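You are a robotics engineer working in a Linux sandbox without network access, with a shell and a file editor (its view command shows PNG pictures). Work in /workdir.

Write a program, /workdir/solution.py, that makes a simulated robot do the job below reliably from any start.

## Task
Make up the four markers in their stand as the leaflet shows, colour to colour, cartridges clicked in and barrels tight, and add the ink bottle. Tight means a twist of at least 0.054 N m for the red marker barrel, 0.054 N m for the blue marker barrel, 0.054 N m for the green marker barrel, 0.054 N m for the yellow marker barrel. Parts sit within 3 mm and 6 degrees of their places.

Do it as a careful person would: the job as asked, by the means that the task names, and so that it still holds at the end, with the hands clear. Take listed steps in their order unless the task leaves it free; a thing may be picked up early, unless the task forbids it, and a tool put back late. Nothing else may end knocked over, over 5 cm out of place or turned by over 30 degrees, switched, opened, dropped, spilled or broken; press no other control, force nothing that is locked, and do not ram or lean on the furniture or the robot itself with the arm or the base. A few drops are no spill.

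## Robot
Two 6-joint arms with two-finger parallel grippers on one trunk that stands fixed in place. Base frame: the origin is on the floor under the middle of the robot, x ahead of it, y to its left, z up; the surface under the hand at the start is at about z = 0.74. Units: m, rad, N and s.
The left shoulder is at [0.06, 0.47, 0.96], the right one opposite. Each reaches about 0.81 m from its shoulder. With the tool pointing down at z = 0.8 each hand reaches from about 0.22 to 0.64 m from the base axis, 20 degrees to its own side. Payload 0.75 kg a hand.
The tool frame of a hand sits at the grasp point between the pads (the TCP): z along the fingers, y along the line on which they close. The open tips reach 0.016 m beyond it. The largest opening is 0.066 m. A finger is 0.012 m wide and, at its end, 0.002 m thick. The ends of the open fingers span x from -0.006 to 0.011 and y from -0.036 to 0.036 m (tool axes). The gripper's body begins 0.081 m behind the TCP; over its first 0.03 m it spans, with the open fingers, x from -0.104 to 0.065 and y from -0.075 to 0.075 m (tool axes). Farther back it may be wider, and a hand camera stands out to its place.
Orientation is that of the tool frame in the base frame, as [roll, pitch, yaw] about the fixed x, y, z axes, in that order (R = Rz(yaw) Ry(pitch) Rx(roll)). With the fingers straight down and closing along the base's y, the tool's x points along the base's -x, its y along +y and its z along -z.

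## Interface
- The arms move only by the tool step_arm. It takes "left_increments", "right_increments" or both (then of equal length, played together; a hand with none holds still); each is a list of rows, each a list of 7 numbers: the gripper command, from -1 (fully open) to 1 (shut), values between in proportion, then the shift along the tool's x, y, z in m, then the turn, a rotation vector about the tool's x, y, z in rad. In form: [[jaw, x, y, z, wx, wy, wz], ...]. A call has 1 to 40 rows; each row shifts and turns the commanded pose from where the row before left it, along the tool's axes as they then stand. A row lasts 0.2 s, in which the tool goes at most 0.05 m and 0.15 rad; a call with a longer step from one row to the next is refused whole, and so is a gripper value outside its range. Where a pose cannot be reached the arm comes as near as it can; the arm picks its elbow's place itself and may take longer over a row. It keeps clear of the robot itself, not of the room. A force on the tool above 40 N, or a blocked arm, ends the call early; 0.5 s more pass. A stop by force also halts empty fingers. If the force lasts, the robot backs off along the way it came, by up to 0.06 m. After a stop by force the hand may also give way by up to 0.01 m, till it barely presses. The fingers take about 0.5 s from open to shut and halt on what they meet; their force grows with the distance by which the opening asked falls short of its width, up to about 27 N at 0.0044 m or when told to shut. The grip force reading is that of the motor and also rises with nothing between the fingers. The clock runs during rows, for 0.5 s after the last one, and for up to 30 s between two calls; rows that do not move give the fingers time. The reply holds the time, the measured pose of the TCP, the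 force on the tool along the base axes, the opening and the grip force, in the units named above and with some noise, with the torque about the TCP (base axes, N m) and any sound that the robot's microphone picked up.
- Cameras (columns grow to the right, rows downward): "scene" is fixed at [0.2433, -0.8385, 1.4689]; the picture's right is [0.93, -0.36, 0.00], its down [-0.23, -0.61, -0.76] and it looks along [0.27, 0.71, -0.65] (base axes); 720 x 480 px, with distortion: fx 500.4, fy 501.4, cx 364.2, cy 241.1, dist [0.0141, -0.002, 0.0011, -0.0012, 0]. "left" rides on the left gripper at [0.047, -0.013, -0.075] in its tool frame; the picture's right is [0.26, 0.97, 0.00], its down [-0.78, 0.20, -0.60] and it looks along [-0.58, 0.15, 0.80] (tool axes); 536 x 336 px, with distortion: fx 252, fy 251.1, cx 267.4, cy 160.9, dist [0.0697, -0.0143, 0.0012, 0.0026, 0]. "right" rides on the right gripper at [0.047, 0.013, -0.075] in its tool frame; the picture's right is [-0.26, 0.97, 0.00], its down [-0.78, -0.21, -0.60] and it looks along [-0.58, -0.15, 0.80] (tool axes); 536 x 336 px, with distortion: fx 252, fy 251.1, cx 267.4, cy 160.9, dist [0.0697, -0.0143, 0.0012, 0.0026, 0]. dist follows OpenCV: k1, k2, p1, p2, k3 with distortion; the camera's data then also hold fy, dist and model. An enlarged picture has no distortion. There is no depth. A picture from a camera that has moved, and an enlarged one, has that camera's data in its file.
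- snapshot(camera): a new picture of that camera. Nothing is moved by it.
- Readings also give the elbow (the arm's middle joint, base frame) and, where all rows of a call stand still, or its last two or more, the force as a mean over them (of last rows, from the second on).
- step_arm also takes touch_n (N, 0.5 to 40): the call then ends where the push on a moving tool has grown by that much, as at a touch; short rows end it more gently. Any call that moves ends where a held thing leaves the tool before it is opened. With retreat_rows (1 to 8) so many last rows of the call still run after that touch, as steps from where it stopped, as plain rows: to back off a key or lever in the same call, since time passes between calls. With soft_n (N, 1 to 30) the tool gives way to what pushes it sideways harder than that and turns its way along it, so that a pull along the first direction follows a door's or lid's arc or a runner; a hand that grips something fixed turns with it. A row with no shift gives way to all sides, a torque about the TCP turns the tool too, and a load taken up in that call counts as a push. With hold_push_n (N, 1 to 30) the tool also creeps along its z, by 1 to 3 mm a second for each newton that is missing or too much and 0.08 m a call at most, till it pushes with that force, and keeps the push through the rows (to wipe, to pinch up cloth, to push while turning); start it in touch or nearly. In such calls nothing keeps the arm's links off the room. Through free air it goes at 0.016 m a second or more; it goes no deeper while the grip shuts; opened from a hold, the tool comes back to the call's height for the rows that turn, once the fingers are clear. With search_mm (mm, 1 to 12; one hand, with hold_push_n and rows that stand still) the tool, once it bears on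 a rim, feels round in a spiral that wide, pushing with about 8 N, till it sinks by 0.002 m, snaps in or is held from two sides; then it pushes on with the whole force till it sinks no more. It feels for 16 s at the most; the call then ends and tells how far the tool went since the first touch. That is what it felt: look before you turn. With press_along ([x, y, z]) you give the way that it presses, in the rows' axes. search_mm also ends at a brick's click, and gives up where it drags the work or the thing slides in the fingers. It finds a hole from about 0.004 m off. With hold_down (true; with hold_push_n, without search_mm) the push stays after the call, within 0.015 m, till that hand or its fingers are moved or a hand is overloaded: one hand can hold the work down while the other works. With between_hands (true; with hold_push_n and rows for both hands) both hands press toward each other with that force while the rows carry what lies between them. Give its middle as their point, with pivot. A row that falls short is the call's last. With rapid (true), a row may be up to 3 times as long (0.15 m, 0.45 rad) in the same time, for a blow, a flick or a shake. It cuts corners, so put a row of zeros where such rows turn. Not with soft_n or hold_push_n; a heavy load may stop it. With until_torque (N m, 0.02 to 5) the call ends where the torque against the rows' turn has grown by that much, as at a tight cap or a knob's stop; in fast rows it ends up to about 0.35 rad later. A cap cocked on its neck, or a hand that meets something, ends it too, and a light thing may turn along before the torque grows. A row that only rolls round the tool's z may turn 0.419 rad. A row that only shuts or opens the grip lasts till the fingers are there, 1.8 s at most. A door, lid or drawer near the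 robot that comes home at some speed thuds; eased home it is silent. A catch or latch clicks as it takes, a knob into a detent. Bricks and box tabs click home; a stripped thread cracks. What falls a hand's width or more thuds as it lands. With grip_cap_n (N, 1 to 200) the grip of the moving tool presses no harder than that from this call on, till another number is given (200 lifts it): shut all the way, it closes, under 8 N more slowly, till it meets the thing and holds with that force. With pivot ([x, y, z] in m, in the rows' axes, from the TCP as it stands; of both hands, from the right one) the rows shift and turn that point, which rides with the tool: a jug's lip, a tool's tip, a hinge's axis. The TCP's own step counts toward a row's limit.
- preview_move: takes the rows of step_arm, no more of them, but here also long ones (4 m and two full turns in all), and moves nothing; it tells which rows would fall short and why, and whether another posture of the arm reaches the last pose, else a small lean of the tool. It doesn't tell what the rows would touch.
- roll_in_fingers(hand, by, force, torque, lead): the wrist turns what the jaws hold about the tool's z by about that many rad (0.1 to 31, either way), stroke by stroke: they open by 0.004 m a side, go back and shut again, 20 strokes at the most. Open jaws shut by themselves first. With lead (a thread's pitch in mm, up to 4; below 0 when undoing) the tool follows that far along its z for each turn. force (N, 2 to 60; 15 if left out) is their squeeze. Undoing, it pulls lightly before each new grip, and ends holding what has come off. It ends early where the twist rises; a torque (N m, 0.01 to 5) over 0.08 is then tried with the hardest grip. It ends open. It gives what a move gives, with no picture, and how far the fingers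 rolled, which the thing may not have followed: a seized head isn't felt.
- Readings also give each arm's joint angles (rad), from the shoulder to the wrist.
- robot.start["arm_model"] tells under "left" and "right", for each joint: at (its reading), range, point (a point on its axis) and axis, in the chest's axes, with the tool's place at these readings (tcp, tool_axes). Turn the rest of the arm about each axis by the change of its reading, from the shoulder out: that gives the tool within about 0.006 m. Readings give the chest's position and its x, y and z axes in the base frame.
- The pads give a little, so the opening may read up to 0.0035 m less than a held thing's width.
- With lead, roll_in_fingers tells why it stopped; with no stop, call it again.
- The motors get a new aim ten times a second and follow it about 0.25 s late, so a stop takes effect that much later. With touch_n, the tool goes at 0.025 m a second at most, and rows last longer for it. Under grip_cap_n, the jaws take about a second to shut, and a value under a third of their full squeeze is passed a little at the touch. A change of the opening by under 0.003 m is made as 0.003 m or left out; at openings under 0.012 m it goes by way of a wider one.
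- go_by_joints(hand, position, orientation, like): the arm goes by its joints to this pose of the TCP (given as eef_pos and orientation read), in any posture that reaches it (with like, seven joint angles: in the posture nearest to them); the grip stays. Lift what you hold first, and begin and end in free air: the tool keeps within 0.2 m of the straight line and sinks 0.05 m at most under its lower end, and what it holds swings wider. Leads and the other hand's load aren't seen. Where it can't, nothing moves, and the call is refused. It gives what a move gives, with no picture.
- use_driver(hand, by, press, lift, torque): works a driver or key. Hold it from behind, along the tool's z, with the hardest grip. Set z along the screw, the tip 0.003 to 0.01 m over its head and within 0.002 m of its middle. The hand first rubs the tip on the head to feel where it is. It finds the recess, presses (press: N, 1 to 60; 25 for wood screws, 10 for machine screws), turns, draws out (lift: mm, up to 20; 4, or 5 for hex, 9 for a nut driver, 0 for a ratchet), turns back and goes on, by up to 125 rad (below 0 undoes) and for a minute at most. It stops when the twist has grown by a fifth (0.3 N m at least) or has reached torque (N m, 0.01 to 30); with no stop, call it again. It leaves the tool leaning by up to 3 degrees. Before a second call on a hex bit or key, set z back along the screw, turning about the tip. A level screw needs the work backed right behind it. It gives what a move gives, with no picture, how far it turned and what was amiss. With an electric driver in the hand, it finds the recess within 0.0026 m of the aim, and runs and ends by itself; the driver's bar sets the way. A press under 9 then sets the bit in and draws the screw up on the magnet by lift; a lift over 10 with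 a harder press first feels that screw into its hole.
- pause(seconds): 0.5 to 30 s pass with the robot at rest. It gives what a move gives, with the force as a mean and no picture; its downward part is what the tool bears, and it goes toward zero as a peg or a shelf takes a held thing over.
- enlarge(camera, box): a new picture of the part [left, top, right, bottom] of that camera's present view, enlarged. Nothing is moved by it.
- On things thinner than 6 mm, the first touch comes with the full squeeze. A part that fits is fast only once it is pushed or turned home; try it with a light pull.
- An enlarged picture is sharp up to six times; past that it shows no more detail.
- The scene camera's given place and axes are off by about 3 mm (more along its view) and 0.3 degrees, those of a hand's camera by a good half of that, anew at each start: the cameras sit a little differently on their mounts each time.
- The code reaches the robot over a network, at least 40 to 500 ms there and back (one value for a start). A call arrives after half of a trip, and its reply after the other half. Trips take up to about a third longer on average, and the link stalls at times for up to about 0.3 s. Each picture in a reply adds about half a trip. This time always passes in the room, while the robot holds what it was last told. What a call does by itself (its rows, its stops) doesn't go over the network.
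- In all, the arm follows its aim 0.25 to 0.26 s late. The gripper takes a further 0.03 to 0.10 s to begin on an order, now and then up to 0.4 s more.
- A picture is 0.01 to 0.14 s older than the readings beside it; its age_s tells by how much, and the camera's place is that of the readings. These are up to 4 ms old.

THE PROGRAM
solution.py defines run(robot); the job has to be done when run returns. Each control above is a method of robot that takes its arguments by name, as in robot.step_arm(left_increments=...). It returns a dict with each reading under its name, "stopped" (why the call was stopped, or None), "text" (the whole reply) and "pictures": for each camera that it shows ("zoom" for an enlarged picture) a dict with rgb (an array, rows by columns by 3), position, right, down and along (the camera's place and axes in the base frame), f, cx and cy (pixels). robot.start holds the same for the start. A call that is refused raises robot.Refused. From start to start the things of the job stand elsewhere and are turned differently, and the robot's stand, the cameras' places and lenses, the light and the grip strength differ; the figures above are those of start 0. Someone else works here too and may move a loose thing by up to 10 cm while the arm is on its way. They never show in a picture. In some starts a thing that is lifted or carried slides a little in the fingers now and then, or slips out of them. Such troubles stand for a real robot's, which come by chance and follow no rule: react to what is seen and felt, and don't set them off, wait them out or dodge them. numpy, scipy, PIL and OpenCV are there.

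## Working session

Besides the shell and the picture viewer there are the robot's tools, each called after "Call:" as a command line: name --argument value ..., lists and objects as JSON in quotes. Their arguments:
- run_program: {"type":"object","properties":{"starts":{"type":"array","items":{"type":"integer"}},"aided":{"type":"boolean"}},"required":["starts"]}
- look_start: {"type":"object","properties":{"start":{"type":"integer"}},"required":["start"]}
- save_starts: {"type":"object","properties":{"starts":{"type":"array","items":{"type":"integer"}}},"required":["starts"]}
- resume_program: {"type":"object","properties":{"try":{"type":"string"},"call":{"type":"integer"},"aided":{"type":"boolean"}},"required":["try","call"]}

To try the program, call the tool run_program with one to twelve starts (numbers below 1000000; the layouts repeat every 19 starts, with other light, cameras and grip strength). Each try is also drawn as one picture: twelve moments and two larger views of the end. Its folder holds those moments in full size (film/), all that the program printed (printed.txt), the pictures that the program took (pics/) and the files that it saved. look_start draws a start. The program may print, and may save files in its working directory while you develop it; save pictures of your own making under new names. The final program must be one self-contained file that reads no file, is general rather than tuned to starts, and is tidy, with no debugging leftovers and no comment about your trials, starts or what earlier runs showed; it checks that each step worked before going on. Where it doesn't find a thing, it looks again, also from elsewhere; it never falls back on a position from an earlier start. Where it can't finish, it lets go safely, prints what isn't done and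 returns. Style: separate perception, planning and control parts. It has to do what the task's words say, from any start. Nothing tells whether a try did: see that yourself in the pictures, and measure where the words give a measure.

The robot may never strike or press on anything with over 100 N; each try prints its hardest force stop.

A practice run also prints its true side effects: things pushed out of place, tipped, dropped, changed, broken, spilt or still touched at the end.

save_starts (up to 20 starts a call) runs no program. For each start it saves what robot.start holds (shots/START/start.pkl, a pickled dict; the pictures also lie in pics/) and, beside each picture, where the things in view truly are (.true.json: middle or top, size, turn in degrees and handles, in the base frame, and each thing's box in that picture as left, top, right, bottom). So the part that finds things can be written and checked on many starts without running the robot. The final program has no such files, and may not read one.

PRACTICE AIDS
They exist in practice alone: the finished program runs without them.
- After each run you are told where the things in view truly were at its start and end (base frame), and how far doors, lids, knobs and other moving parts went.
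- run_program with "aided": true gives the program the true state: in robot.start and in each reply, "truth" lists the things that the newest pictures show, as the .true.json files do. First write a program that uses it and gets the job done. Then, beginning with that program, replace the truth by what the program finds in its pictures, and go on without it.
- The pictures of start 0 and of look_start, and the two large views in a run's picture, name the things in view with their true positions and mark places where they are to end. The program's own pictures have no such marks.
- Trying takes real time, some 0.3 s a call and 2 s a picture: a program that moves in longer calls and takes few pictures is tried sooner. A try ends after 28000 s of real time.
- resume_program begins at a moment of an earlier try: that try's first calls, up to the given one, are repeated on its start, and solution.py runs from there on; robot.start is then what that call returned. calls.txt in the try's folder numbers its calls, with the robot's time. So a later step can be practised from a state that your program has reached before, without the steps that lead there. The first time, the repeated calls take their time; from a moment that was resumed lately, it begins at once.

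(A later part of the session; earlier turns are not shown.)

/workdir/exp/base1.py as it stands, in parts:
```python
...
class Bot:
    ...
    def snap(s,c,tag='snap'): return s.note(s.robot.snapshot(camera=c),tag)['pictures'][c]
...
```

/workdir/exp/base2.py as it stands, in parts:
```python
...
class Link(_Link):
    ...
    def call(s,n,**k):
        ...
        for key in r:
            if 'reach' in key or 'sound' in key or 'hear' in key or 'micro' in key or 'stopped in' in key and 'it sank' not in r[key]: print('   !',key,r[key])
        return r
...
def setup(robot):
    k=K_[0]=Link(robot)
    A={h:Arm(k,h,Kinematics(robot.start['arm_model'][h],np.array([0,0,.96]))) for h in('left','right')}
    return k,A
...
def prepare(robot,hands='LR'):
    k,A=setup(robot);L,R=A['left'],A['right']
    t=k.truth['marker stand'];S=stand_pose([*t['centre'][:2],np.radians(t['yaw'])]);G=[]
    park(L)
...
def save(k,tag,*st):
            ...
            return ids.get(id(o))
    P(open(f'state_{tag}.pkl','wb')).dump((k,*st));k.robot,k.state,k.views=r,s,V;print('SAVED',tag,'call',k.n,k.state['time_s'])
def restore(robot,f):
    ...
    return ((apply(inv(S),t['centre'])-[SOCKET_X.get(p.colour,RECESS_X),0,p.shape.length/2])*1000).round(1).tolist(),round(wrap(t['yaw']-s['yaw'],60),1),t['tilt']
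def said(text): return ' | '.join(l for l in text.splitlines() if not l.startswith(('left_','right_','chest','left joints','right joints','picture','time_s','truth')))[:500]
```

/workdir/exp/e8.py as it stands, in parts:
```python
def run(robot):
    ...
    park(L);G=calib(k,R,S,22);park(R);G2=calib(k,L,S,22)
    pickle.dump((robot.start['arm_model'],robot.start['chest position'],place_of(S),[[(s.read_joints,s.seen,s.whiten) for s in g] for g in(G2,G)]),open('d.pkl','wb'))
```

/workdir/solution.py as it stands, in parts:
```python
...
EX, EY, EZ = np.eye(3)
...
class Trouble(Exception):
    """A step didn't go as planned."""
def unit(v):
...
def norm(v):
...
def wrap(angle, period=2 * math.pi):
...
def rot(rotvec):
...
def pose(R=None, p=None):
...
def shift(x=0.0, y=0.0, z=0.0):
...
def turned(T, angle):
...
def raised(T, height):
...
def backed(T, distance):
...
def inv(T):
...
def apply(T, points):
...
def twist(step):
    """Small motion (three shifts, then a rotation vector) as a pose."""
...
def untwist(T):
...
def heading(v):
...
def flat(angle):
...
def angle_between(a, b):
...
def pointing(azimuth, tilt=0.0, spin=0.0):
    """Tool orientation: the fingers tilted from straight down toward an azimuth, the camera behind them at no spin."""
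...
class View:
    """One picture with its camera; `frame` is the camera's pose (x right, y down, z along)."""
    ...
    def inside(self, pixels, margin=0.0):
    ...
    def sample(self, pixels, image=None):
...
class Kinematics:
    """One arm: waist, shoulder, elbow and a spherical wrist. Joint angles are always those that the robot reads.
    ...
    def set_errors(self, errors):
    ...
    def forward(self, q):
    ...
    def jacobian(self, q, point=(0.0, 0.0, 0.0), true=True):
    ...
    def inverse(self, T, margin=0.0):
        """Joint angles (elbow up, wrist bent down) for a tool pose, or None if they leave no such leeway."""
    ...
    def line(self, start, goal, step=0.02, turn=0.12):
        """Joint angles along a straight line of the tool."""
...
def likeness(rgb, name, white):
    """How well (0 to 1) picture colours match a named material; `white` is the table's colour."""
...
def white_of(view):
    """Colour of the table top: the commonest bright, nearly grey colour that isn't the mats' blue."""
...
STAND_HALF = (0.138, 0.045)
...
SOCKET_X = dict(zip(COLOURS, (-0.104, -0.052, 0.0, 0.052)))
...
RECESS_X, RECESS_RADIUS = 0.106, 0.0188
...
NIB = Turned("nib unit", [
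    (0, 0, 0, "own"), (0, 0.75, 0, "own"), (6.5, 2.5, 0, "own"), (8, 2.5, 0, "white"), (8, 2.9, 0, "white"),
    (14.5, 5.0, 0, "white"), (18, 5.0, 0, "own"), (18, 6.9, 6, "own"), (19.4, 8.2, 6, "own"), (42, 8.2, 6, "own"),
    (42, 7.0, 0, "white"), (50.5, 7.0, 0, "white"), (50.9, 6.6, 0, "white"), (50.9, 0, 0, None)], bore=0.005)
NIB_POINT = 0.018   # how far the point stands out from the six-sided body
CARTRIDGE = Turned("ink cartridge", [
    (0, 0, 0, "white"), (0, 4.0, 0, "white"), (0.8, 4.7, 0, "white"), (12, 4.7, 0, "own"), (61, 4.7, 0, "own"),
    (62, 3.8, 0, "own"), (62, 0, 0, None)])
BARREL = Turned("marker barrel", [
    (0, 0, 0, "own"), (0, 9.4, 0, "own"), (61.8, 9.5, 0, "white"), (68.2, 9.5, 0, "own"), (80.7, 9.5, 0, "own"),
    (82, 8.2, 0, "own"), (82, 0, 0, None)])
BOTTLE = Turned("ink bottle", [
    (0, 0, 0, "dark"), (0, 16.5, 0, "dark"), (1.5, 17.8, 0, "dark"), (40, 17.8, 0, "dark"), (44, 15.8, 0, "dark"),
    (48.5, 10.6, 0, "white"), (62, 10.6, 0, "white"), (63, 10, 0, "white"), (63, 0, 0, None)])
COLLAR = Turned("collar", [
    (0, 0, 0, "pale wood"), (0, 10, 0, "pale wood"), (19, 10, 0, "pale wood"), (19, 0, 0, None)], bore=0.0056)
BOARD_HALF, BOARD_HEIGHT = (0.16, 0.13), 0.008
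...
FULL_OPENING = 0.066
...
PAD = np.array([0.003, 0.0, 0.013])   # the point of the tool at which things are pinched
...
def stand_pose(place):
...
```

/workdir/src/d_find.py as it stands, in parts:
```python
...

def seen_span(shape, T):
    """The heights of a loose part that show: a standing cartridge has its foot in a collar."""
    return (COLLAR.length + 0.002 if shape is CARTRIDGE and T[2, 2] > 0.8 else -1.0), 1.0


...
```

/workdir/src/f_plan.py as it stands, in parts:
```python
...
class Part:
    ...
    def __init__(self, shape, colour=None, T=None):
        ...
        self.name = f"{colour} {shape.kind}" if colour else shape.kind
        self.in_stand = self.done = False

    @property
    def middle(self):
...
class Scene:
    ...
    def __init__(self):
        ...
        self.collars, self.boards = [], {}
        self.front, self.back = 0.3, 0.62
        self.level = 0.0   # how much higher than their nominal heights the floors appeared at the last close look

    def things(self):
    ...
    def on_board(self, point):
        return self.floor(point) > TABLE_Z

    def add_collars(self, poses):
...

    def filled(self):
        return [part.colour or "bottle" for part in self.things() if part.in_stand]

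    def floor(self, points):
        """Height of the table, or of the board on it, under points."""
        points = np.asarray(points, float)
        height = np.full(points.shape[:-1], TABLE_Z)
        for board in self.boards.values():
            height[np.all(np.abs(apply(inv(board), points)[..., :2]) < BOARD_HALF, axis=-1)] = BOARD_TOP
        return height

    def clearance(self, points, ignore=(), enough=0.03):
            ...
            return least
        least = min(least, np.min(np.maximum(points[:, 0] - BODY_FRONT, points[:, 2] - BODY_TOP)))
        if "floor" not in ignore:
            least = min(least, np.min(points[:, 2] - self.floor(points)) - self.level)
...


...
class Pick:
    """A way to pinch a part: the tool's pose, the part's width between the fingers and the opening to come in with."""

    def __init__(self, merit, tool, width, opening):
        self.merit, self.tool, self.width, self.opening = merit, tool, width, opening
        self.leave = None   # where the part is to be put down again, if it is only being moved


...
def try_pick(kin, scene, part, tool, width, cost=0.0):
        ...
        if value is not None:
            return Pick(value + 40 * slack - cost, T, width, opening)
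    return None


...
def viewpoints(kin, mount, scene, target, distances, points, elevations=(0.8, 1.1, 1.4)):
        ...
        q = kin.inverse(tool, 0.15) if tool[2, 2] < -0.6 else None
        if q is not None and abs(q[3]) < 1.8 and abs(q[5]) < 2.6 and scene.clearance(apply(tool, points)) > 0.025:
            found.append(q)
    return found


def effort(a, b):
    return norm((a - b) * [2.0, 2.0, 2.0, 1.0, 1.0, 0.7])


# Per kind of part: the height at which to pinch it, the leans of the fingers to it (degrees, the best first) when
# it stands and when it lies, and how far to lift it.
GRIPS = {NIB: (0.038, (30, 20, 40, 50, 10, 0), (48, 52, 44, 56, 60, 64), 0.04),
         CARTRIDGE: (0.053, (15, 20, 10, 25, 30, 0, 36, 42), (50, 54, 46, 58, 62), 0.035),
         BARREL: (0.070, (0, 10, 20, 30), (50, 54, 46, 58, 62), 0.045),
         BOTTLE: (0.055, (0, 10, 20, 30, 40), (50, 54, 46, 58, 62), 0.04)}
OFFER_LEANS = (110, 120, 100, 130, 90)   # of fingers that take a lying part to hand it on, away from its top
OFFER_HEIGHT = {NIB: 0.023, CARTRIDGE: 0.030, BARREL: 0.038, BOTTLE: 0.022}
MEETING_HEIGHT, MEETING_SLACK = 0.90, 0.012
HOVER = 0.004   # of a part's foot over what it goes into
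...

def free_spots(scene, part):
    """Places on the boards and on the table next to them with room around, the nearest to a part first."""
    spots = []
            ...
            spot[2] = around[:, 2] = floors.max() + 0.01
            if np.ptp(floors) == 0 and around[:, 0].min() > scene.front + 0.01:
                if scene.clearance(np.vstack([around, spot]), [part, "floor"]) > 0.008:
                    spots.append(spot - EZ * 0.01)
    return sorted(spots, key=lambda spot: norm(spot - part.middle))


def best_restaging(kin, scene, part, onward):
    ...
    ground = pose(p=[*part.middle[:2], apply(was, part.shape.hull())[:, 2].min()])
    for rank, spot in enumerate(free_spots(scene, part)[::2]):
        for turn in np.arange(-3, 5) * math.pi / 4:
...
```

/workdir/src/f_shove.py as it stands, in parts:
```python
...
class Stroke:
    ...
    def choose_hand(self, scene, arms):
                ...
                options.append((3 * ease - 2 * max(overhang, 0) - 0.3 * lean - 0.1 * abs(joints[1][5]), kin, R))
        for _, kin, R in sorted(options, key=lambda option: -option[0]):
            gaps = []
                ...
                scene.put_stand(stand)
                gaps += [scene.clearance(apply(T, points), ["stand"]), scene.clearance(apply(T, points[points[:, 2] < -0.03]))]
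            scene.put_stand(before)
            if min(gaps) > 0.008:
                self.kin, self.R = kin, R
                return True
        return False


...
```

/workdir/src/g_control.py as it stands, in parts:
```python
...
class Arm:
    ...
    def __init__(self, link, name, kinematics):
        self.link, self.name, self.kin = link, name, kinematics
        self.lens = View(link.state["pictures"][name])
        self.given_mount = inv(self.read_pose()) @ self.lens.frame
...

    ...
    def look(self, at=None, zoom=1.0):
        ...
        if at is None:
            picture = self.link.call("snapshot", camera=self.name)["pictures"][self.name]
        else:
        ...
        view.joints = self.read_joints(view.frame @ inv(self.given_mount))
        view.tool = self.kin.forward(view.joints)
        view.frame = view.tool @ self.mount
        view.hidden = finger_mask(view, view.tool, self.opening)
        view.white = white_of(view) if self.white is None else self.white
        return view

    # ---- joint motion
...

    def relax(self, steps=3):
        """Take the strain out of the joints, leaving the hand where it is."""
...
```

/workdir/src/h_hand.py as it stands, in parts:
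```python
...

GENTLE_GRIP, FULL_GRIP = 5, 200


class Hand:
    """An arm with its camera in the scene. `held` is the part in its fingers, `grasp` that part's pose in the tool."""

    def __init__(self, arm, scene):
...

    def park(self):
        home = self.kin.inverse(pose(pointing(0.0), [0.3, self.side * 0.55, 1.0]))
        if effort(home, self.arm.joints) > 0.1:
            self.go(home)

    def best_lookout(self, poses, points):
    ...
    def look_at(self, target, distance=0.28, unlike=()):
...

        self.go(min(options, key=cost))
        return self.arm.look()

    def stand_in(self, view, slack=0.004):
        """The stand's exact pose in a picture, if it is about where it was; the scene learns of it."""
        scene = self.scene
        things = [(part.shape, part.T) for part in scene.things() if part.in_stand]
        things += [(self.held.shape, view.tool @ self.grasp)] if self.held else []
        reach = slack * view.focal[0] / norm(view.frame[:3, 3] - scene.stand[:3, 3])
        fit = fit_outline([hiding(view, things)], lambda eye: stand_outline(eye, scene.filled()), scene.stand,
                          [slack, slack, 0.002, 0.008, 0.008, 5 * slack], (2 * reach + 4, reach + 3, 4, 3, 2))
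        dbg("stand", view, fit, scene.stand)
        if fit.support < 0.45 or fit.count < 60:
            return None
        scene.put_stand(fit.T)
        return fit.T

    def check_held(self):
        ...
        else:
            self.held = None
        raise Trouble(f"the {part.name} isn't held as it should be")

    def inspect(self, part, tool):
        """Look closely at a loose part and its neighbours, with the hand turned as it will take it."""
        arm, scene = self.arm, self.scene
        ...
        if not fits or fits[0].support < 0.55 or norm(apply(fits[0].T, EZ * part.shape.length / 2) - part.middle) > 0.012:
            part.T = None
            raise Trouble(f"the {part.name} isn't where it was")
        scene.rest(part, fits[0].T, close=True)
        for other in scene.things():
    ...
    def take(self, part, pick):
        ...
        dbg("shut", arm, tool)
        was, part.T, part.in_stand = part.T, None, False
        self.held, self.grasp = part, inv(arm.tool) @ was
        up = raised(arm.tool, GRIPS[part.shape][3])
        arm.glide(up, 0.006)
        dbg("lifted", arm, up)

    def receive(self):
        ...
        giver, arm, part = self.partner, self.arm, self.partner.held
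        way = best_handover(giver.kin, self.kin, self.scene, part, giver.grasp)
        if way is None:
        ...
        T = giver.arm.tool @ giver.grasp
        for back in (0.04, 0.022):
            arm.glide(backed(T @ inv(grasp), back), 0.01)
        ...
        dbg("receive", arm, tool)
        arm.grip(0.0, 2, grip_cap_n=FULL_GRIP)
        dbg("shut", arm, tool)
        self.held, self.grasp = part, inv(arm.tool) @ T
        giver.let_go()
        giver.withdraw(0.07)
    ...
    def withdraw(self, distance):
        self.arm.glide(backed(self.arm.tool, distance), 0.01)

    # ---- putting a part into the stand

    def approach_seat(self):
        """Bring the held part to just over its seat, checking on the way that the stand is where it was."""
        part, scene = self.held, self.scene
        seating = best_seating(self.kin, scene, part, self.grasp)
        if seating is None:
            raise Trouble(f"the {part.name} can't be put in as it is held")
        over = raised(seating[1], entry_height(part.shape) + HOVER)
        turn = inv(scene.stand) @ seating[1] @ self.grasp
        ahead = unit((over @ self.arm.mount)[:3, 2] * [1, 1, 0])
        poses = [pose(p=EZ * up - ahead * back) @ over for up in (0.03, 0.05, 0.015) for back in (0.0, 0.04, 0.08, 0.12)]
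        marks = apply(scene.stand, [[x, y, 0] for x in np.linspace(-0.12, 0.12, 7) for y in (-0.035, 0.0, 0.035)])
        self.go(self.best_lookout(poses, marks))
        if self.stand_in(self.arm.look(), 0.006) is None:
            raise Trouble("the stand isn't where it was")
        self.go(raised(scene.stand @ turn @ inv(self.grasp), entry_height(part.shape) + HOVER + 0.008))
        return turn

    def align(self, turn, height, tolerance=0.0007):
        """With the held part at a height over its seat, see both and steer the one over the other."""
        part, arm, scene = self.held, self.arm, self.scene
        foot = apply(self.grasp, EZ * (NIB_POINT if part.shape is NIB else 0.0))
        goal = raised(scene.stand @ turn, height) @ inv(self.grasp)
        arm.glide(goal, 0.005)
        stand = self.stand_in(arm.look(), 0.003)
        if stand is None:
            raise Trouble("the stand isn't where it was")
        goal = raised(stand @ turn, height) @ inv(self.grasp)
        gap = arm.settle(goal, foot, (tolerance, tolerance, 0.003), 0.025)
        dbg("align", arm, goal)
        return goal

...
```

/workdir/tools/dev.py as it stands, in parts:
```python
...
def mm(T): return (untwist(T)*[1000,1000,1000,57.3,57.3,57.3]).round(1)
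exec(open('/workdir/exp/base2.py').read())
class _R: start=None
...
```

View /workdir/v/a.png

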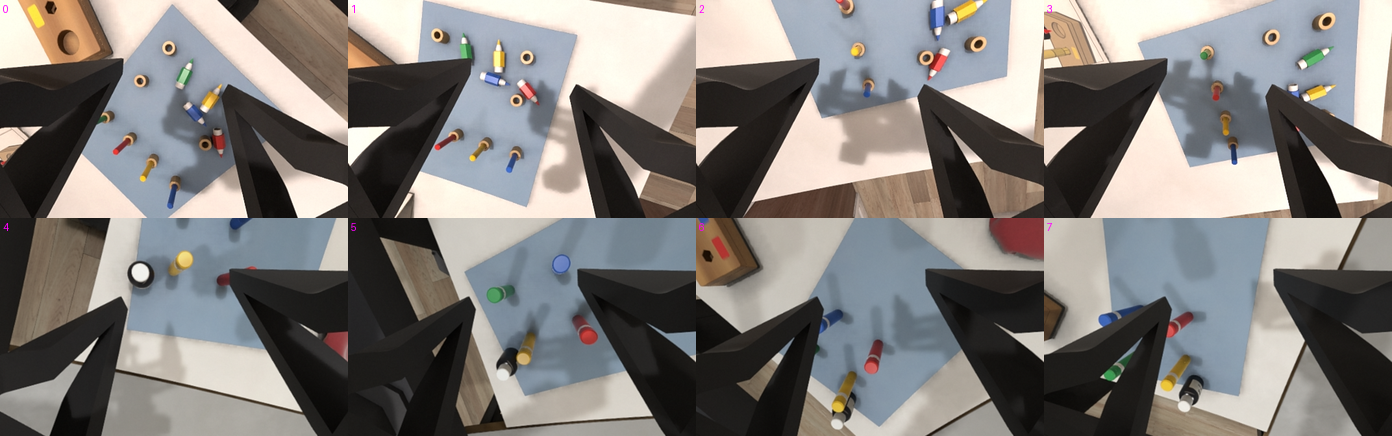

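```bash
cd /workdir; python - <<'E'
exec(open('/workdir/tools/sub.py').read())
# ---- perception
s=open('src/d_find.py').read().rstrip('\n')+'''


def find_front(views):
    """Where along x the table begins, or None: the line with bright, grey table behind it and something darker before it."""
    xs, ys = np.arange(0.10, 0.42, 0.004), np.arange(-0.4, 0.25, 0.01)
    grid = np.stack([*np.meshgrid(xs, ys, indexing="ij"), np.full((len(xs), len(ys)), TABLE_Z)], -1)
    edge, seen = np.zeros(len(xs) - 4), np.zeros(len(xs) - 4)
    for view in views:
        pixels = view.pixels(grid)
        shown = view.inside(pixels) & (view.sample(pixels, view.hidden) < 0.5) & (apply(inv(view.frame), grid)[..., 2] > 0.05)
        rgb = view.sample(pixels)
        light, table = rgb.mean(-1), likeness(rgb, "white", view.white) > 0.8
        shown = shown[4:] & shown[:-4]
        edge += np.sum(shown & table[4:] & (light[4:] > 1.25 * light[:-4]), 1)
        seen += shown.sum(1)
    share = np.convolve(edge / (seen + 20), np.ones(3) / 3, "same")
    return xs[np.argmax(share) + 2] if share.max() > 0.3 else None
'''
open('src/d_find.py','w').write(s)
sub('src/d_find.py','''def seen_span(shape, T):
    """The heights of a loose part that show: a standing cartridge has its foot in a collar."""
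''','''def seen_span(shape, T):
    """The heights of a loose part that show: a standing cartridge has its foot in a collar."""
''')
# ---- planning
sub('src/f_plan.py','''        self.in_stand = self.done = False
''','''        self.in_stand = self.done = False
        self.last_seen, self.setbacks = None, 0
''')
sub('src/f_plan.py','''        self.front, self.back = 0.3, 0.62
''','''        self.front, self.back = 0.3, 0.62
        self.unseen = 0.84   # the height up to which things that haven't been found yet may stand
''')
sub('src/f_plan.py','''        return self.floor(point) > TABLE_Z
''','''        return self.floor(point) == BOARD_TOP
''')
sub('src/f_plan.py','''        """Height of the table, or of the board on it, under points."""
        points = np.asarray(points, float)
        height = np.full(points.shape[:-1], TABLE_Z)
        for board in self.boards.values():
            height[np.all(np.abs(apply(inv(board), points)[..., :2]) < BOARD_HALF, axis=-1)] = BOARD_TOP
        return height
''','''        """Height of the table, or of the board or the stand on it, under points."""
        points = np.asarray(points, float)
        height = np.full(points.shape[:-1], TABLE_Z)
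        tops = [(board, BOARD_HALF, BOARD_TOP) for board in self.boards.values()] + [(self.stand, STAND_HALF, STAND_TOP)]
        for T, half, top in tops:
            height[np.all(np.abs(apply(inv(T), points)[..., :2]) < half, axis=-1)] = top
        return height
''')
sub('src/f_plan.py','''        least = min(least, np.min(np.maximum(points[:, 0] - BODY_FRONT, points[:, 2] - BODY_TOP)))
''','''        least = min(least, np.min(np.maximum(points[:, 0] - BODY_FRONT, points[:, 2] - BODY_TOP)),
                    points[:, 2].min() - self.unseen)
''')
sub('src/f_plan.py','''        if q is not None and abs(q[3]) < 1.8 and abs(q[5]) < 2.6 and scene.clearance(apply(tool, points)) > 0.025:
            found.append(q)
    return found
''','''        if q is not None and abs(q[3]) < 1.8 and abs(q[5]) < 2.6:
            cloud = apply(tool, points)
            if cloud[:, 2].min() > 0.85 and scene.clearance(cloud) > 0.025:
                found.append(q)
    return found
''')
sub('src/f_plan.py','''    return norm((a - b) * [2.0, 2.0, 2.0, 1.0, 1.0, 0.7])
''','''    return norm((a - b) * [2.0, 2.0, 2.0, 1.0, 1.0, 0.7])


def varied_tour(options, start, count):
    """Some of the given joint angles, as unlike each other as may be, in a handy order."""
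    chosen, tour = [min(options, key=lambda q: effort(q, start))], [start]
    while len(chosen) < count:
        chosen.append(max(options, key=lambda q: min(effort(q, other) for other in chosen)))
    while chosen:
        tour.append(chosen.pop(int(np.argmin([effort(q, tour[-1]) for q in chosen]))))
    return tour[1:]
''')
sub('src/f_plan.py','''    """A way to pinch a part: the tool's pose, the part's width between the fingers and the opening to come in with."""

    def __init__(self, merit, tool, width, opening):
        self.merit, self.tool, self.width, self.opening = merit, tool, width, opening
''','''    """A way to pinch a part: the arm, the tool's pose, the part's width there and the opening to come in with."""

    def __init__(self, merit, kin, tool, width, opening):
        self.merit, self.kin, self.tool, self.width, self.opening = merit, kin, tool, width, opening
''')
sub('src/f_plan.py','Pick(value + 40 * slack - cost, T,','Pick(value + 40 * slack - cost, kin, T,')
sub('src/f_plan.py','BARREL: (0.070, (0, 10, 20, 30),','BARREL: (0.070, (0, 10, 20, 30, 40),')
s=open('src/f_plan.py').read().rstrip('\n')+'''


def best_fetch(arms, scene, part, quick=False):
    """The best pick by one of the arms (left, right) from which a part gets to its seat, or None."""
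    options = []
    for giver, taker in (arms, arms[::-1]):
        ways = [(best_transfer(giver, scene, part, quick), giver, 0.0 if part.upright else 1.5)]
        if not part.upright:
            ways.append((best_offer(giver, taker, scene, part, quick), taker, 0.0))
        for pick, seater, cost in ways:
            if pick:
                pick.merit -= cost + 0.5 * (seater is arms[0])
                options.append(pick)
    return best_pick(options)


def best_move(arms, scene, parts):
    """Which of some loose parts to take next and how: on to its seat if any can be, else to a better place."""
    options = [(part, best_fetch(arms, scene, part)) for part in parts]
    if not any(pick for _, pick in options):
        options = [(part, best_restaging(kin, scene, part, lambda: best_fetch(arms, scene, part, True)))
                   for part in parts for kin in arms]
    return max(((part, pick) for part, pick in options if pick), default=(None, None),
               key=lambda option: option[1].merit - option[0].setbacks)


def best_laying(kin, scene, part, grasp):
    """The pose in which to leave a held part at a free spot so that it has the least way to fall, or None."""
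    points, ways = hand_points(2 * part.shape.radius + 0.012), []
    hull = apply(grasp, part.shape.hull())
    for spot in free_spots(scene, part, kin.shoulder + 0.45 * EX)[:12]:
        for tilt, spin in itertools.product((0.0, 0.45, 0.9), np.arange(4) * math.pi / 2):
            R = pointing(heading(spot - kin.shoulder), tilt, spin)
            middle, under = R @ hull.mean(0), min((hull @ R[2]).min(), (points @ R[2]).min() - 0.004)
            tool = pose(R, spot - [middle[0], middle[1], under])
            value = merit(kin, scene, [tool, raised(tool, 0.04)], points, [part])
            if value is not None:
                ways.append((value - 100 * (middle[2] - under), tool @ grasp))
    return best_of(ways)[1] if ways else None
'''
open('src/f_plan.py','w').write(s)
sub('src/f_plan.py','''def free_spots(scene, part):
    """Places on the boards and on the table next to them with room around, the nearest to a part first."""''','''def free_spots(scene, part, near):
    """Places on the boards and on the table next to them with room for a part, the nearest to a point first."""''')
sub('src/f_plan.py','norm(spot - part.middle))','norm(spot - near))')
sub('src/f_plan.py','free_spots(scene, part)[::2]','free_spots(scene, part, part.middle)[::2]')
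sub('src/f_plan.py','if np.ptp(floors) == 0 and around','if np.ptp(floors) == 0 and floors[0] < STAND_TOP and around')
sub('src/f_shove.py','["stand"]), scene','["stand", "floor"]),\n                         scene')
sub('src/f_shove.py','''            if min(gaps) > 0.008:
                self.kin, self.R = kin, R
                return True
        return False
''','''            if min(gaps) > 0.008:
                self.kin, self.R = kin, R
                return True
        return False
''')
sub('src/f_shove.py','sorted(options, key=lambda option: -option[0]):','sorted(options, key=lambda option: -option[0])[:60]:')
# ---- arm
sub('src/g_control.py','''    def relax(self, steps=3):''','''    def drag(self, goal, point, press):
        """Take a point of the tool along a straight line against a drag, learning on the way what force that takes."""
        force, last, path = -EZ * press, self.joints, self.kin.line(self.tool, goal, 0.01)
        for q in path + path[-1:]:
            self.sense = np.where(np.abs(q - last) > 0.0005, np.sign(q - last), self.sense)
            J = self.kin.jacobian(q, point)[:3]
            aim, last = q + self.lead(q, self.sense) + J.T @ force / STIFFNESS, q
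            if not self.send([(self.aim + aim) / 2, aim], 0) or norm(force) > 22:
                break
            gap = apply(self.kin.forward(q), point) - apply(self.tool, point)
            force[:2] += np.clip(0.6 * np.linalg.solve((J / STIFFNESS @ J.T)[:2, :2], gap[:2]), -4, 4)
        dbg("drag", self, goal);dbg("force", force)
        self.relax()

    def roll(self, angle, step, rest=1, **options):
        """Turn the last joint alone, clockwise as seen along the fingers. Returns whether it went all the way."""
        aim, count = self.aim + np.eye(6)[5] * self.kin.sense * angle, int(abs(angle) / step) + 1
        self.sense[5] = np.sign(self.kin.sense * angle)
        return self.send([self.aim + (aim - self.aim) * (k + 1) / count for k in range(count)], rest, **options)

    def twist_felt(self):
        """The torque that the last joint's motor gives, clockwise as seen along the fingers."""
        return -float(np.array(self.reading("ft_torque")) @ self.read_pose()[:3, 2])

    def relax(self, steps=3):''')
E
cat src/h_hand.py | head -5 >/dev/null
python - <<'E'
exec(open('/workdir/tools/sub.py').read())
f='/workdir/src/h_hand.py'
sub(f,'''GENTLE_GRIP, FULL_GRIP = 5, 200
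''','''GENTLE_GRIP, FULL_GRIP = 5, 200
SUNK = {NIB: 0.031, CARTRIDGE: 0.010, BARREL: 0.0, BOTTLE: 0.013}   # the height up to which a seated part is hidden
SCREWING_PAD = np.array([0.0012, 0.0, 0.013])   # nearly on the wrist's axis, yet well within the pads
WRIST_SWEEP = 2.7
TIGHT = 0.16   # N m at the wrist's motor: the twist asked for, the joint's friction and a margin
''')
sub(f,'''        self.go(min(options, key=cost))
        return self.arm.look()
''','''        self.go(min(options, key=cost))
        view = self.arm.look()
        return hiding(view, [(self.held.shape, view.tool @ self.grasp)]) if self.held else view

    def sightings(self, count=7):
        """See the stand from very different postures; the same pictures show the camera's seat and its white."""
        arm, views = self.arm, []
        options = viewpoints(self.kin, arm.mount, self.scene, self.scene.stand[:3, 3], (0.23, 0.3, 0.38), self.points())
        for q in varied_tour(options, arm.joints, count) if options else []:
            self.go(q)
            views.append(arm.look())
        if views:
            arm.mount, arm.white = camera_mount(views, arm.given_mount), np.median([view.white for view in views], 0)
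        for view in views:
            view.frame, view.white = view.tool @ arm.mount, arm.white
        return views, [Sighting(self.kin, view, fit) for view in views for fit in [find_stand(view)] if fit]
''')
sub(f,'''    def stand_in(self, view, slack=0.004):
        """The stand's exact pose in a picture, if it is about where it was; the scene learns of it."""
''','''    def stand_in(self, view, slack=0.004):
        """The stand's exact pose in a picture, where it has to be about where it was; the scene learns of it."""
''')
sub(f,'''        if fit.support < 0.45 or fit.count < 60:
            return None
''','''        if fit.support < 0.45 or fit.count < 60:
            raise Trouble("the stand isn't where it was")
''')
sub(f,'''        else:
            self.held = None
        raise Trouble(f"the {part.name} isn't held as it should be")
''','''        else:
            self.held = None
            raise Trouble(f"the {part.name} isn't in the fingers")
        raise Trouble(f"the {part.name} isn't held as it should be")
''')
sub(f,'''            part.T = None
            raise Trouble(f"the {part.name} isn't where it was")
''','''            part.lose()
            raise Trouble(f"the {part.name} isn't where it was")
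''')
sub(f,'''        was, part.T, part.in_stand = part.T, None, False
        self.held, self.grasp = part, inv(arm.tool) @ was
        up = raised(arm.tool, GRIPS[part.shape][3])
        arm.glide(up, 0.006)
        dbg("lifted", arm, up)
''','''        self.held, self.grasp = part, inv(arm.tool) @ part.T
        if part.upright and part.shape in (CARTRIDGE, BARREL) and self.scene.on_board(part.middle):
            self.scene.add_collars([pose(p=part.T[:3, 3])])   # its collar or peg stays behind
        part.lose()
        up = raised(arm.tool, GRIPS[part.shape][3])
        arm.glide(up, 0.006)
        dbg("lifted", arm, up)
''')
cut(f,'''        way = best_handover(giver.kin''','''        for back in (0.04, 0.022):''','''        for _ in range(3):   # the part may shift in the fingers on the way
            given = giver.grasp
            way = best_handover(giver.kin, self.kin, self.scene, part, given)
            if way is None:
                raise Trouble(f"the {part.name} can't be handed over as it is held")
            giver.go(way[1])
            giver.check_held()
            change = untwist(inv(given) @ giver.grasp)
            if norm(change[:3]) < 0.003 and norm(change[3:]) < 0.14:
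                break
        T, grasp = giver.arm.tool @ giver.grasp, way[2]
        arm.grip(2 * part.shape.radius + MEETING_SLACK)
        self.go(backed(T @ inv(grasp), 0.08))
''')
sub(f,'''        arm.grip(0.0, 2, grip_cap_n=FULL_GRIP)
        dbg("shut", arm, tool)
        self.held, self.grasp = part, inv(arm.tool) @ T
''','''        if norm(gap) < 0.004:
            arm.grip(0.0, 2, grip_cap_n=FULL_GRIP)
        dbg("shut", arm, tool)
        if not 0.004 < arm.opening < 2 * part.shape.radius + 0.004:
            raise Trouble(f"the {arm.name} hand didn't get hold of the {part.name}")
        self.held, self.grasp = part, inv(arm.tool) @ T
''')
sub(f,'''        self.arm.glide(backed(self.arm.tool, distance), 0.01)
''','''        self.arm.glide(backed(self.arm.tool, distance), 0.01)

    def retreat(self):
        """Get into free air from wherever the hand is: empty fingers back off, a held part is lifted."""
        arm = self.arm
        if self.held and arm.opening < 0.004:
            self.held = None
        arm.relax()
        if not self.held and arm.jaw == 1 and arm.opening > 0.004:
            self.let_go()
        for distance in (0.06, 0.04, 0.02):
            goal = raised(arm.tool, distance) if self.held else backed(arm.tool, distance)
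            if self.kin.inverse(goal) is not None:
                arm.glide(goal, 0.008)
                return

    # ---- sliding the stand

    def shove(self, stroke):
        arm, (start, touch, end) = self.arm, stroke.tools(stroke.R)
        arm.grip(0.0, grip_cap_n=GENTLE_GRIP)
        self.go(raised(start, 0.05))
        over = raised(start, STAND_TOP + 0.008 - stroke.start[2])
        arm.glide(over, 0.008)
        arm.settle(over, FINGERTIP, (0.0015, 0.0015, 0.003), 0.04, tries=3)
        arm.glide(start, 0.005)
        dbg("down", arm, start)
        arm.drag(end, FINGERTIP, 4.0 if stroke.in_hole else 0.0)
        self.scene.put_stand(stroke.stand)
        free = pose(p=start[:3, 3] - touch[:3, 3]) @ arm.tool
        arm.glide(free, 0.008)
        arm.glide(raised(free, 0.06), 0.01)
        arm.grip(FULL_OPENING)
''')
sub(f,'''        ahead = unit((over @ self.arm.mount)[:3, 2] * [1, 1, 0])
        poses = [pose(p=EZ * up - ahead * back) @ over for up in (0.03, 0.05, 0.015) for back in (0.0, 0.04, 0.08, 0.12)]
        marks = apply(scene.stand, [[x, y, 0] for x in np.linspace(-0.12, 0.12, 7) for y in (-0.035, 0.0, 0.035)])
        self.go(self.best_lookout(poses, marks))
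        if self.stand_in(self.arm.look(), 0.006) is None:
            raise Trouble("the stand isn't where it was")
        self.go(raised(scene.stand @ turn @ inv(self.grasp), entry_height(part.shape) + HOVER + 0.008))
''','''        self.view_stand(over)
        self.go(raised(scene.stand @ turn @ inv(self.grasp), entry_height(part.shape) + HOVER + 0.008))
        self.check_held()
''')
sub(f,'''    def approach_seat(self):''','''    def view_stand(self, tool):
        """See the stand from a little above and behind a tool pose, with the hand turned as it is there."""
        ahead = unit((tool @ self.arm.mount)[:3, 2] * [1, 1, 0])
        poses = [pose(p=EZ * up - ahead * back) @ tool for up in (0.03, 0.05, 0.015) for back in (0.0, 0.04, 0.08, 0.12)]
        marks = [[x, y, 0] for x in np.linspace(-0.12, 0.12, 7) for y in (-0.035, 0.0, 0.035)]
        self.go(self.best_lookout(poses, apply(self.scene.stand, marks)))
        self.stand_in(self.arm.look(), 0.006)

    def approach_seat(self):''')
cut(f,'''    def align(self''',None,'''    def align(self, turn, foot):
        """With the held part just over its entry, see the stand and steer the one over the other."""
        arm, height = self.arm, entry_height(self.held.shape) + HOVER
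        arm.glide(raised(self.scene.stand @ turn, height) @ inv(self.grasp), 0.005)
        goal = raised(self.stand_in(arm.look(), 0.003) @ turn, height) @ inv(self.grasp)
        arm.settle(goal, foot, (0.0007, 0.0007, 0.003), 0.025)
        dbg("align", arm, goal)
        return raised(goal, -height)

    def insert(self):
        """Put the held part into its seat, feeling for the way in, and let go of it."""
        part, arm = self.held, self.arm
        turn = self.approach_seat()
        foot = apply(self.grasp, EZ * (NIB_POINT if part.shape is NIB else 0.0))
        seated = self.align(turn, foot)
        for height in {NIB: [0.015], BARREL: [entry_height(BARREL) - 0.008, 0.014]}.get(part.shape, []):
            arm.glide(raised(seated, height), 0.005)
            if arm.settle(raised(seated, height), foot, (0.0008, 0.0008, 0.003), tries=3, free=False)[2] < -0.004:
                break
        arm.link.heard = ""
        for _ in range(2):
            text = arm.feel(-EZ, 5, search_mm=3)
            dbg("felt", arm, seated);dbg("said", said(text))
            short = apply(arm.tool, foot)[2] - apply(seated, foot)[2]
            if short < (0.008 if part.shape is BARREL else 0.005):
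                break
        else:
            if short > 0.008:
                raise Trouble(f"the {part.name} didn't go in")
        part.clicked = "snap" in arm.link.heard
        arm.relax()
        self.let_go()
        self.scene.put_in(part)
        self.withdraw(0.05)

    def check_seat(self, part):
        """See whether a part that was put in is there. If not, the scene learns what shows instead. Returns its height."""
        scene, arm, shape = self.scene, self.arm, part.shape
        self.view_stand(raised(arm.tool, -0.02))
        seat = scene.seat(part)
        view = arm.look(apply(seat, shape.hull(0.03)), 3.0)
        view = hiding(view, [(other.shape, other.T) for other in scene.things() if other.in_stand and other.colour != part.colour
                             and norm(other.middle - view.frame[:3, 3]) < norm(part.middle - view.frame[:3, 3])])
        rolls = np.radians([0, 30] if shape is NIB else [0])
        fits = [fit_part([view], shape, part.colour, raised(turned(seat, roll), up), (0.001, 0.003, 0.06), 0.004,
                         (SUNK[shape] - up, 1.0)) for up in (0.0, 0.005, 0.011) for roll in rolls]
        fit = max(fits, key=lambda fit: fit.support - 0.1 * fit.rms)
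        dbg("seat", view, fit, seat, part)
        offset = apply(inv(seat) @ fit.T, EZ * shape.length / 2) - EZ * shape.length / 2
        if fit.support < 0.45:
            part.lose()
            raise Trouble(f"the {part.name} doesn't show in its seat")
        if offset[2] > (0.0075 if shape is BARREL else 0.0035) or norm(offset[:2]) > 0.005:
            part.T, part.in_stand = fit.T, False
            raise Trouble(f"the {part.name} isn't down in its seat")
        return offset[2]

    # ---- fastening a part that is in its seat

    def come_down_on(self, part, height, pad, sweep=None):
        """Bring the open fingers round the top of a seated part, along its axis. Returns the tool's pose there."""
        arm, scene = self.arm, self.scene
        options = picks(self.kin, scene, part, 0, height) or picks(self.kin, scene, part, 12, height)
        if not options:
            raise Trouble(f"the {part.name} is out of reach")
        pick = max(options, key=lambda pick: pick.merit - effort(self.kin.inverse(pick.tool), arm.joints))
        tool = pick.tool
        if sweep is not None:
            q = self.kin.inverse(tool)
            tool = turned(tool @ pose(p=PAD), sweep - self.kin.sense * q[5]) @ pose(p=-PAD)
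        tool = inv(scene.stand) @ tool @ pose(p=PAD - pad)
        arm.grip(pick.width + 0.012)
        self.view_stand(raised(scene.stand @ tool, 0.02))
        self.go(backed(scene.stand @ tool, 0.04))
        arm.glide(backed(scene.stand @ tool, 0.022), 0.008)
        tool = scene.stand @ tool
        arm.settle(backed(tool, 0.022), pad, (0.0008, 0.0008, 0.003), tries=3)
        arm.glide(tool, 0.006)
        arm.settle(tool, pad, (0.0008, 0.0008, 0.003), tries=3, free=False)
        dbg("above", arm, tool)
        return tool

    def close_on(self, part, force):
        self.arm.grip(0.0, 2, grip_cap_n=force)
        if abs(self.arm.opening - 2 * part.shape.radius + 0.0012) > 0.003:
            raise Trouble(f"the fingers didn't close on the {part.name}")

    def click_in(self, part):
        """Press a cartridge into its nib, harder and harder, until it is heard to snap."""
        arm = self.arm
        tool = self.come_down_on(part, 0.054, PAD)
        self.close_on(part, FULL_GRIP)
        arm.link.heard = ""
        for force in (6, 10, 14, 18, 22, 26):
            arm.push(-EZ * force, PAD, 3, 2)
            dbg(f"push {force}", arm, tool)
            if "snap" in arm.link.heard or arm.tool[2, 3] < tool[2, 3] - 0.012:
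                break
        part.clicked = "snap" in arm.link.heard
        arm.relax()
        self.let_go()
        self.withdraw(0.05)
        if not part.clicked:
            raise Trouble(f"the {part.name} didn't click")

    def tightened(self):
        """Twist on in small steps; whether what the fingers hold then stands up to the full twist."""
        for _ in range(10):
            self.arm.roll(0.012, 0.1, 3)
            dbg("twist", round(self.arm.twist_felt(), 3))
            if self.arm.twist_felt() > TIGHT:
                return True
        return False

    def screw_on(self, part):
        """Turn a barrel stroke by stroke until it is tight."""
        arm, total, tight = self.arm, 0.0, False
        tool = self.come_down_on(part, 0.068, SCREWING_PAD, -WRIST_SWEEP)
        for _ in range(8):
            self.close_on(part, FULL_GRIP)
            arm.push(-EZ * 2.0, SCREWING_PAD)
            start = arm.joints[5]
            while not tight and self.kin.sense * arm.joints[5] < WRIST_SWEEP - 0.2:
                ran = arm.roll(WRIST_SWEEP - self.kin.sense * arm.joints[5], 0.1, until_torque=0.12)
                dbg("rolled", arm, tool);dbg("said", said(arm.link.state["text"]), arm.twist_felt())
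                tight = (not ran or arm.twist_felt() > 0.1) and self.tightened()
                if arm.opening < 0.012:
                    raise Trouble(f"the {part.name} slipped from the fingers")
            total += abs(arm.joints[5] - start)
            arm.relax()
            self.let_go()
            if tight:
                break
            arm.roll(-WRIST_SWEEP - self.kin.sense * arm.joints[5], 0.14)
            arm.settle(tool, SCREWING_PAD, (0.001, 0.001, 0.003), 0.05, tries=3, free=False)
        dbg("screwed", total, tight)
        self.withdraw(0.05)
        if not tight:
            raise Trouble(f"the {part.name} didn't get tight")
''')
f='/workdir/src/f_plan.py'
sub(f,'''        self.in_stand = self.done = False
        self.last_seen, self.setbacks = None, 0
''','''        self.in_stand = self.clicked = self.done = False
        self.last_seen, self.setbacks = None, 0

    def lose(self):
        self.last_seen, self.T, self.in_stand, self.done = self.middle, None, False, False
''')
sub(f,'''    def filled(self):''','''    def put_in(self, part):
        part.T, part.in_stand = self.seat(part), True

    def filled(self):''')
E
cat > src/i_job.py <<'E'


# ======================================================================
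# The job
# ======================================================================

UPRIGHT_REACH, LEANING_REACH = 0.58, 0.725   # from a shoulder, with the fingers straight down and leaning
SETBACKS = 7   # per part, before it is given up


class Job:
    """The left hand fetches nibs and cartridges; the right one, which reaches the stand upright, does the rest."""

    def __init__(self, robot):
        self.link, self.scene = Link(robot), Scene()
        chest = np.array(robot.start["chest position"], float)
        self.hands = [Hand(Arm(self.link, name, Kinematics(robot.start["arm_model"][name], chest)), self.scene)
                      for name in ("left", "right")]
        self.left, self.right = self.hands
        self.left.partner, self.right.partner = self.right, self.left
        self.arms = [hand.kin for hand in self.hands]
        self.home, self.current, self.strokes = None, None, 0

    def working(self, hand):
        """A hand, with the other one out of its way."""
        hand.partner.park()
        return hand

    def hand_of(self, kin):
        return self.working(self.hands[self.arms.index(kin)])

    # ---- finding things

    def scene_view(self):
        view = View(self.link.call("snapshot", camera="scene")["pictures"]["scene"])
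        view.white = white_of(view)
        return view

    def look_at(self, target, unlike=()):
        """A picture of a place by the hand that is nearer to it, or else by the other; None if neither can."""
        for hand in sorted(self.hands, key=lambda hand: norm(target - hand.kin.shoulder) + 0.1 * hand.side * bool(self.home is None)):
            view = self.working(hand).look_at(target, unlike=unlike)
            if view:
                return view
        return None

    def locate_stand(self, hand=None):
        """Find the stand, first about where it was and then all over the table."""
        scene, views = self.scene, []
        places = [scene.stand[:3, 3]] * 2 + [np.array([x, y, STAND_TOP]) for x in (0.42, 0.55) for y in (0.0, -0.15, 0.15)]
        for place in places:
            view = hand.look_at(place) if hand and not views else self.look_at(place, views)
            fit = view and find_stand(view, scene.filled())
            dbg("locate", view, fit, scene.stand)
            if fit:
                scene.put_stand(fit.T)
                return
            views += [view] if view else []
            hand = None
        raise Trouble("the stand isn't to be found")

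    def calibrate_arms(self):
        """Learn both arms' errors from the stand. Returns the pictures taken."""
        scene = self.scene
        scene.stand = stand_pose([0.5, 0.0, 0.0])
        for hand in self.hands:
            hand.park()
        fit = find_stand(self.scene_view())
        if fit:
            scene.put_stand(fit.T)
        else:
            self.locate_stand()
        for _ in range(3):
            seen = [self.working(hand).sightings() for hand in self.hands]
            if all(len(sightings) >= 4 for _, sightings in seen):
                group = [sighting for _, sightings in seen for sighting in sightings]
                place = calibrate([group])[0]
                misfits = [norm(sighting.misfit(place)) for sighting in group]
                dbg("calibrated", place, np.round(misfits, 1))
                if np.percentile(misfits, 80) < 8:
                    scene.put_stand(stand_pose(place))
                    return [hand.arm.corrected(view) for hand, (views, _) in zip(self.hands, seen) for view in views]
                for kin in self.arms:
                    kin.set_errors(np.zeros(18))
            self.locate_stand()
        raise Trouble("the arms couldn't be calibrated")

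    def survey(self, earlier):
        """Find the boards, the parts on them and the table's edge."""
        scene, every = self.scene, list(earlier)
        for hand, shapes in ((self.right, (BARREL, BOTTLE)), (self.left, (NIB, CARTRIDGE))):
            self.working(hand)
            views = [view for y in (0.25, 0.45) for view in [hand.look_at(np.array([0.45, hand.side * y, BOARD_TOP]), 0.36)] if view]
            fit = find_board(views, hand.side)
            board = fit.T if fit else shift(0.45, hand.side * 0.35, BOARD_TOP)
            for x, y in ((-0.11, -0.06), (-0.11, 0.06), (0.03, 0.06), (0.03, -0.06)):
                views += [view for view in [hand.look_at(apply(board, [x, y, 0.0]), unlike=views[2:])] if view]
            fit = find_board(views, hand.side)
            if fit:
                scene.boards[hand.side] = stand_pose(place_of(fit.T)) @ shift(z=BOARD_TOP - STAND_TOP)
                scene.back = max(scene.back, fit.T[0, 3] + BOARD_HALF[0] + 0.06)
            for view in views: dbg("survey", view, None, None)
            self.take_stock(views[2:], [part for part in scene.parts.values() if part.shape in shapes])
            for view in views[2:]:
                scene.add_collars(find_collars(view, scene.on_board))
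            every += views
        front = find_front(every)
        scene.front = front if front else min([board[0, 3] - BOARD_HALF[0] for board in scene.boards.values()], default=0.3)
        scene.unseen, self.home = 0.0, scene.stand
        dbg("front", front, scene.back)

    def take_stock(self, views, parts):
        """Place each of some missing parts where the pictures show it best and no other part is."""
        scene = self.scene
        found = [(fit, part) for part in parts
                 for fit in agreed_parts(views, part.shape, part.colour, scene.floors_near, scene.in_work_area)]
        for fit, part in sorted(found, key=lambda pair: -pair[0].score):
            middle = apply(fit.T, EZ * part.shape.length / 2)
            taken = any(other.colour == part.colour and other.shape is not COLLAR and norm(other.middle - middle) < 0.03
                        for other in scene.things())
            if part.T is None and fit.score > 0.2 and not taken:
                scene.rest(part, fit.T)
                dbg("stock", part, fit.score)

    def search(self, part):
        """Look for a missing part, first where it last was and then farther and farther from there."""
        scene, views = self.scene, []
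        last = scene.stand[:3, 3] if part.last_seen is None else part.last_seen
        last = np.array([*last[:2], BOARD_TOP])
        places = sorted((np.array([x, y, BOARD_TOP]) for x in (scene.front + 0.08, scene.front + 0.25)
                         for y in np.arange(-0.6, 0.61, 0.15)), key=lambda place: norm(place - last))
        for place in [last] + places:
            for _ in range(2):
                view = self.look_at(place, views[-1:])
                views += [view] if view else []
                if view: dbg("search", view, None, None)
            self.take_stock(views[-2:], [part])
            if part.T is not None:
                return
        part.setbacks += 3
        raise Trouble(f"the {part.name} isn't to be found")

    # ---- the steps

    def slide_stand(self, shortfall):
        """Slide the stand, with whichever hands are free, until a measure of its place is met. Returns whether it is."""
        scene = self.scene
        for _ in range(8):
            if shortfall(planar(scene.stand[:3, 3]), heading(scene.stand[:3, 0])) <= 0:
                return True
            stroke = next_stroke(scene, [hand.kin for hand in self.hands if not hand.held], shortfall)
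            if stroke is None or self.strokes >= 30:
                break
            self.strokes += 1
            dbg("stroke", stroke)
            hand = self.hand_of(stroke.kin)
            hand.shove(stroke)
            self.locate_stand(hand)
        return False

    def fetch(self, parts):
        """Take up the handiest of some loose parts."""
        self.current, pick = best_move(self.arms, self.scene, parts)
        if pick is None:
            self.current = part = min(parts, key=lambda part: part.setbacks)
            part.lose()
            raise Trouble(f"there is no way to take the {part.name}")
        part, hand = self.current, self.hand_of(pick.kin)
        hand.arm.grip(pick.opening)
        hand.inspect(part, pick.tool)
        pick = best_move(self.arms, self.scene, [part])[1]
        if pick is None:
            raise Trouble(f"there is no room to take the {part.name}")
        dbg("pick", part, pick)
        hand = self.hand_of(pick.kin)
        hand.take(part, pick)
        if pick.leave is None:
            hand.check_held()
        else:
            hand.put_down(pick.leave)

    def deliver(self, hand):
        """Bring the part that a hand holds to its seat, by way of the other hand if need be."""
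        part = self.current = hand.held
        if best_seating(hand.kin, self.scene, part, hand.grasp) is None:
            self.working(hand).partner.receive()
            hand = hand.partner
        self.working(hand).insert()
        hand.check_seat(part)

    def fasten(self, part):
        self.current = part
        if part.shape is CARTRIDGE and not part.clicked:
            self.working(self.right).click_in(part)
        elif part.shape is BARREL:
            self.working(self.right).screw_on(part)
            if self.right.check_seat(part) > 0.003:
                raise Trouble(f"the {part.name} is tight but not down")
        part.done = True
        dbg("done", part)

    def advance(self, parts):
        """Do the next thing toward getting some parts into the stand."""
        reaches = [(self.right.kin, UPRIGHT_REACH)]
        if not all(part.in_stand for part in self.scene.parts.values() if part.shape is CARTRIDGE):
            reaches.append((self.left.kin, LEANING_REACH))
        self.current = None
        self.slide_stand(within_reach(self.scene, reaches))
        holding = [hand for hand in self.hands if hand.held]
        seated = [part for part in parts if part.in_stand]
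        missing = [part for part in parts if part.T is None]
        if holding:
            self.deliver(holding[0])
        elif seated:
            self.fasten(seated[0])
        elif missing:
            self.current = missing[0]
            self.search(missing[0])
        else:
            self.fetch(parts)

    def lay_down(self, hand):
        part = hand.held
        T = best_laying(hand.kin, self.scene, part, hand.grasp)
        if T is None:
            raise Trouble(f"there is no place to leave the {part.name}")
        self.working(hand).put_down(T)
        part.lose()

    def recover(self, trouble):
        """Get both hands into free air and catch up with what has changed."""
        print(f"setback: {trouble}")
        dbg("trouble", trouble)
        if self.current:
            self.current.setbacks += 1
        for hand in sorted(self.hands, key=lambda hand: bool(hand.held)):
            if not hand.parked():
                hand.retreat()
        for hand in self.hands:
            hand.park()
        self.locate_stand()
        for hand in self.hands:
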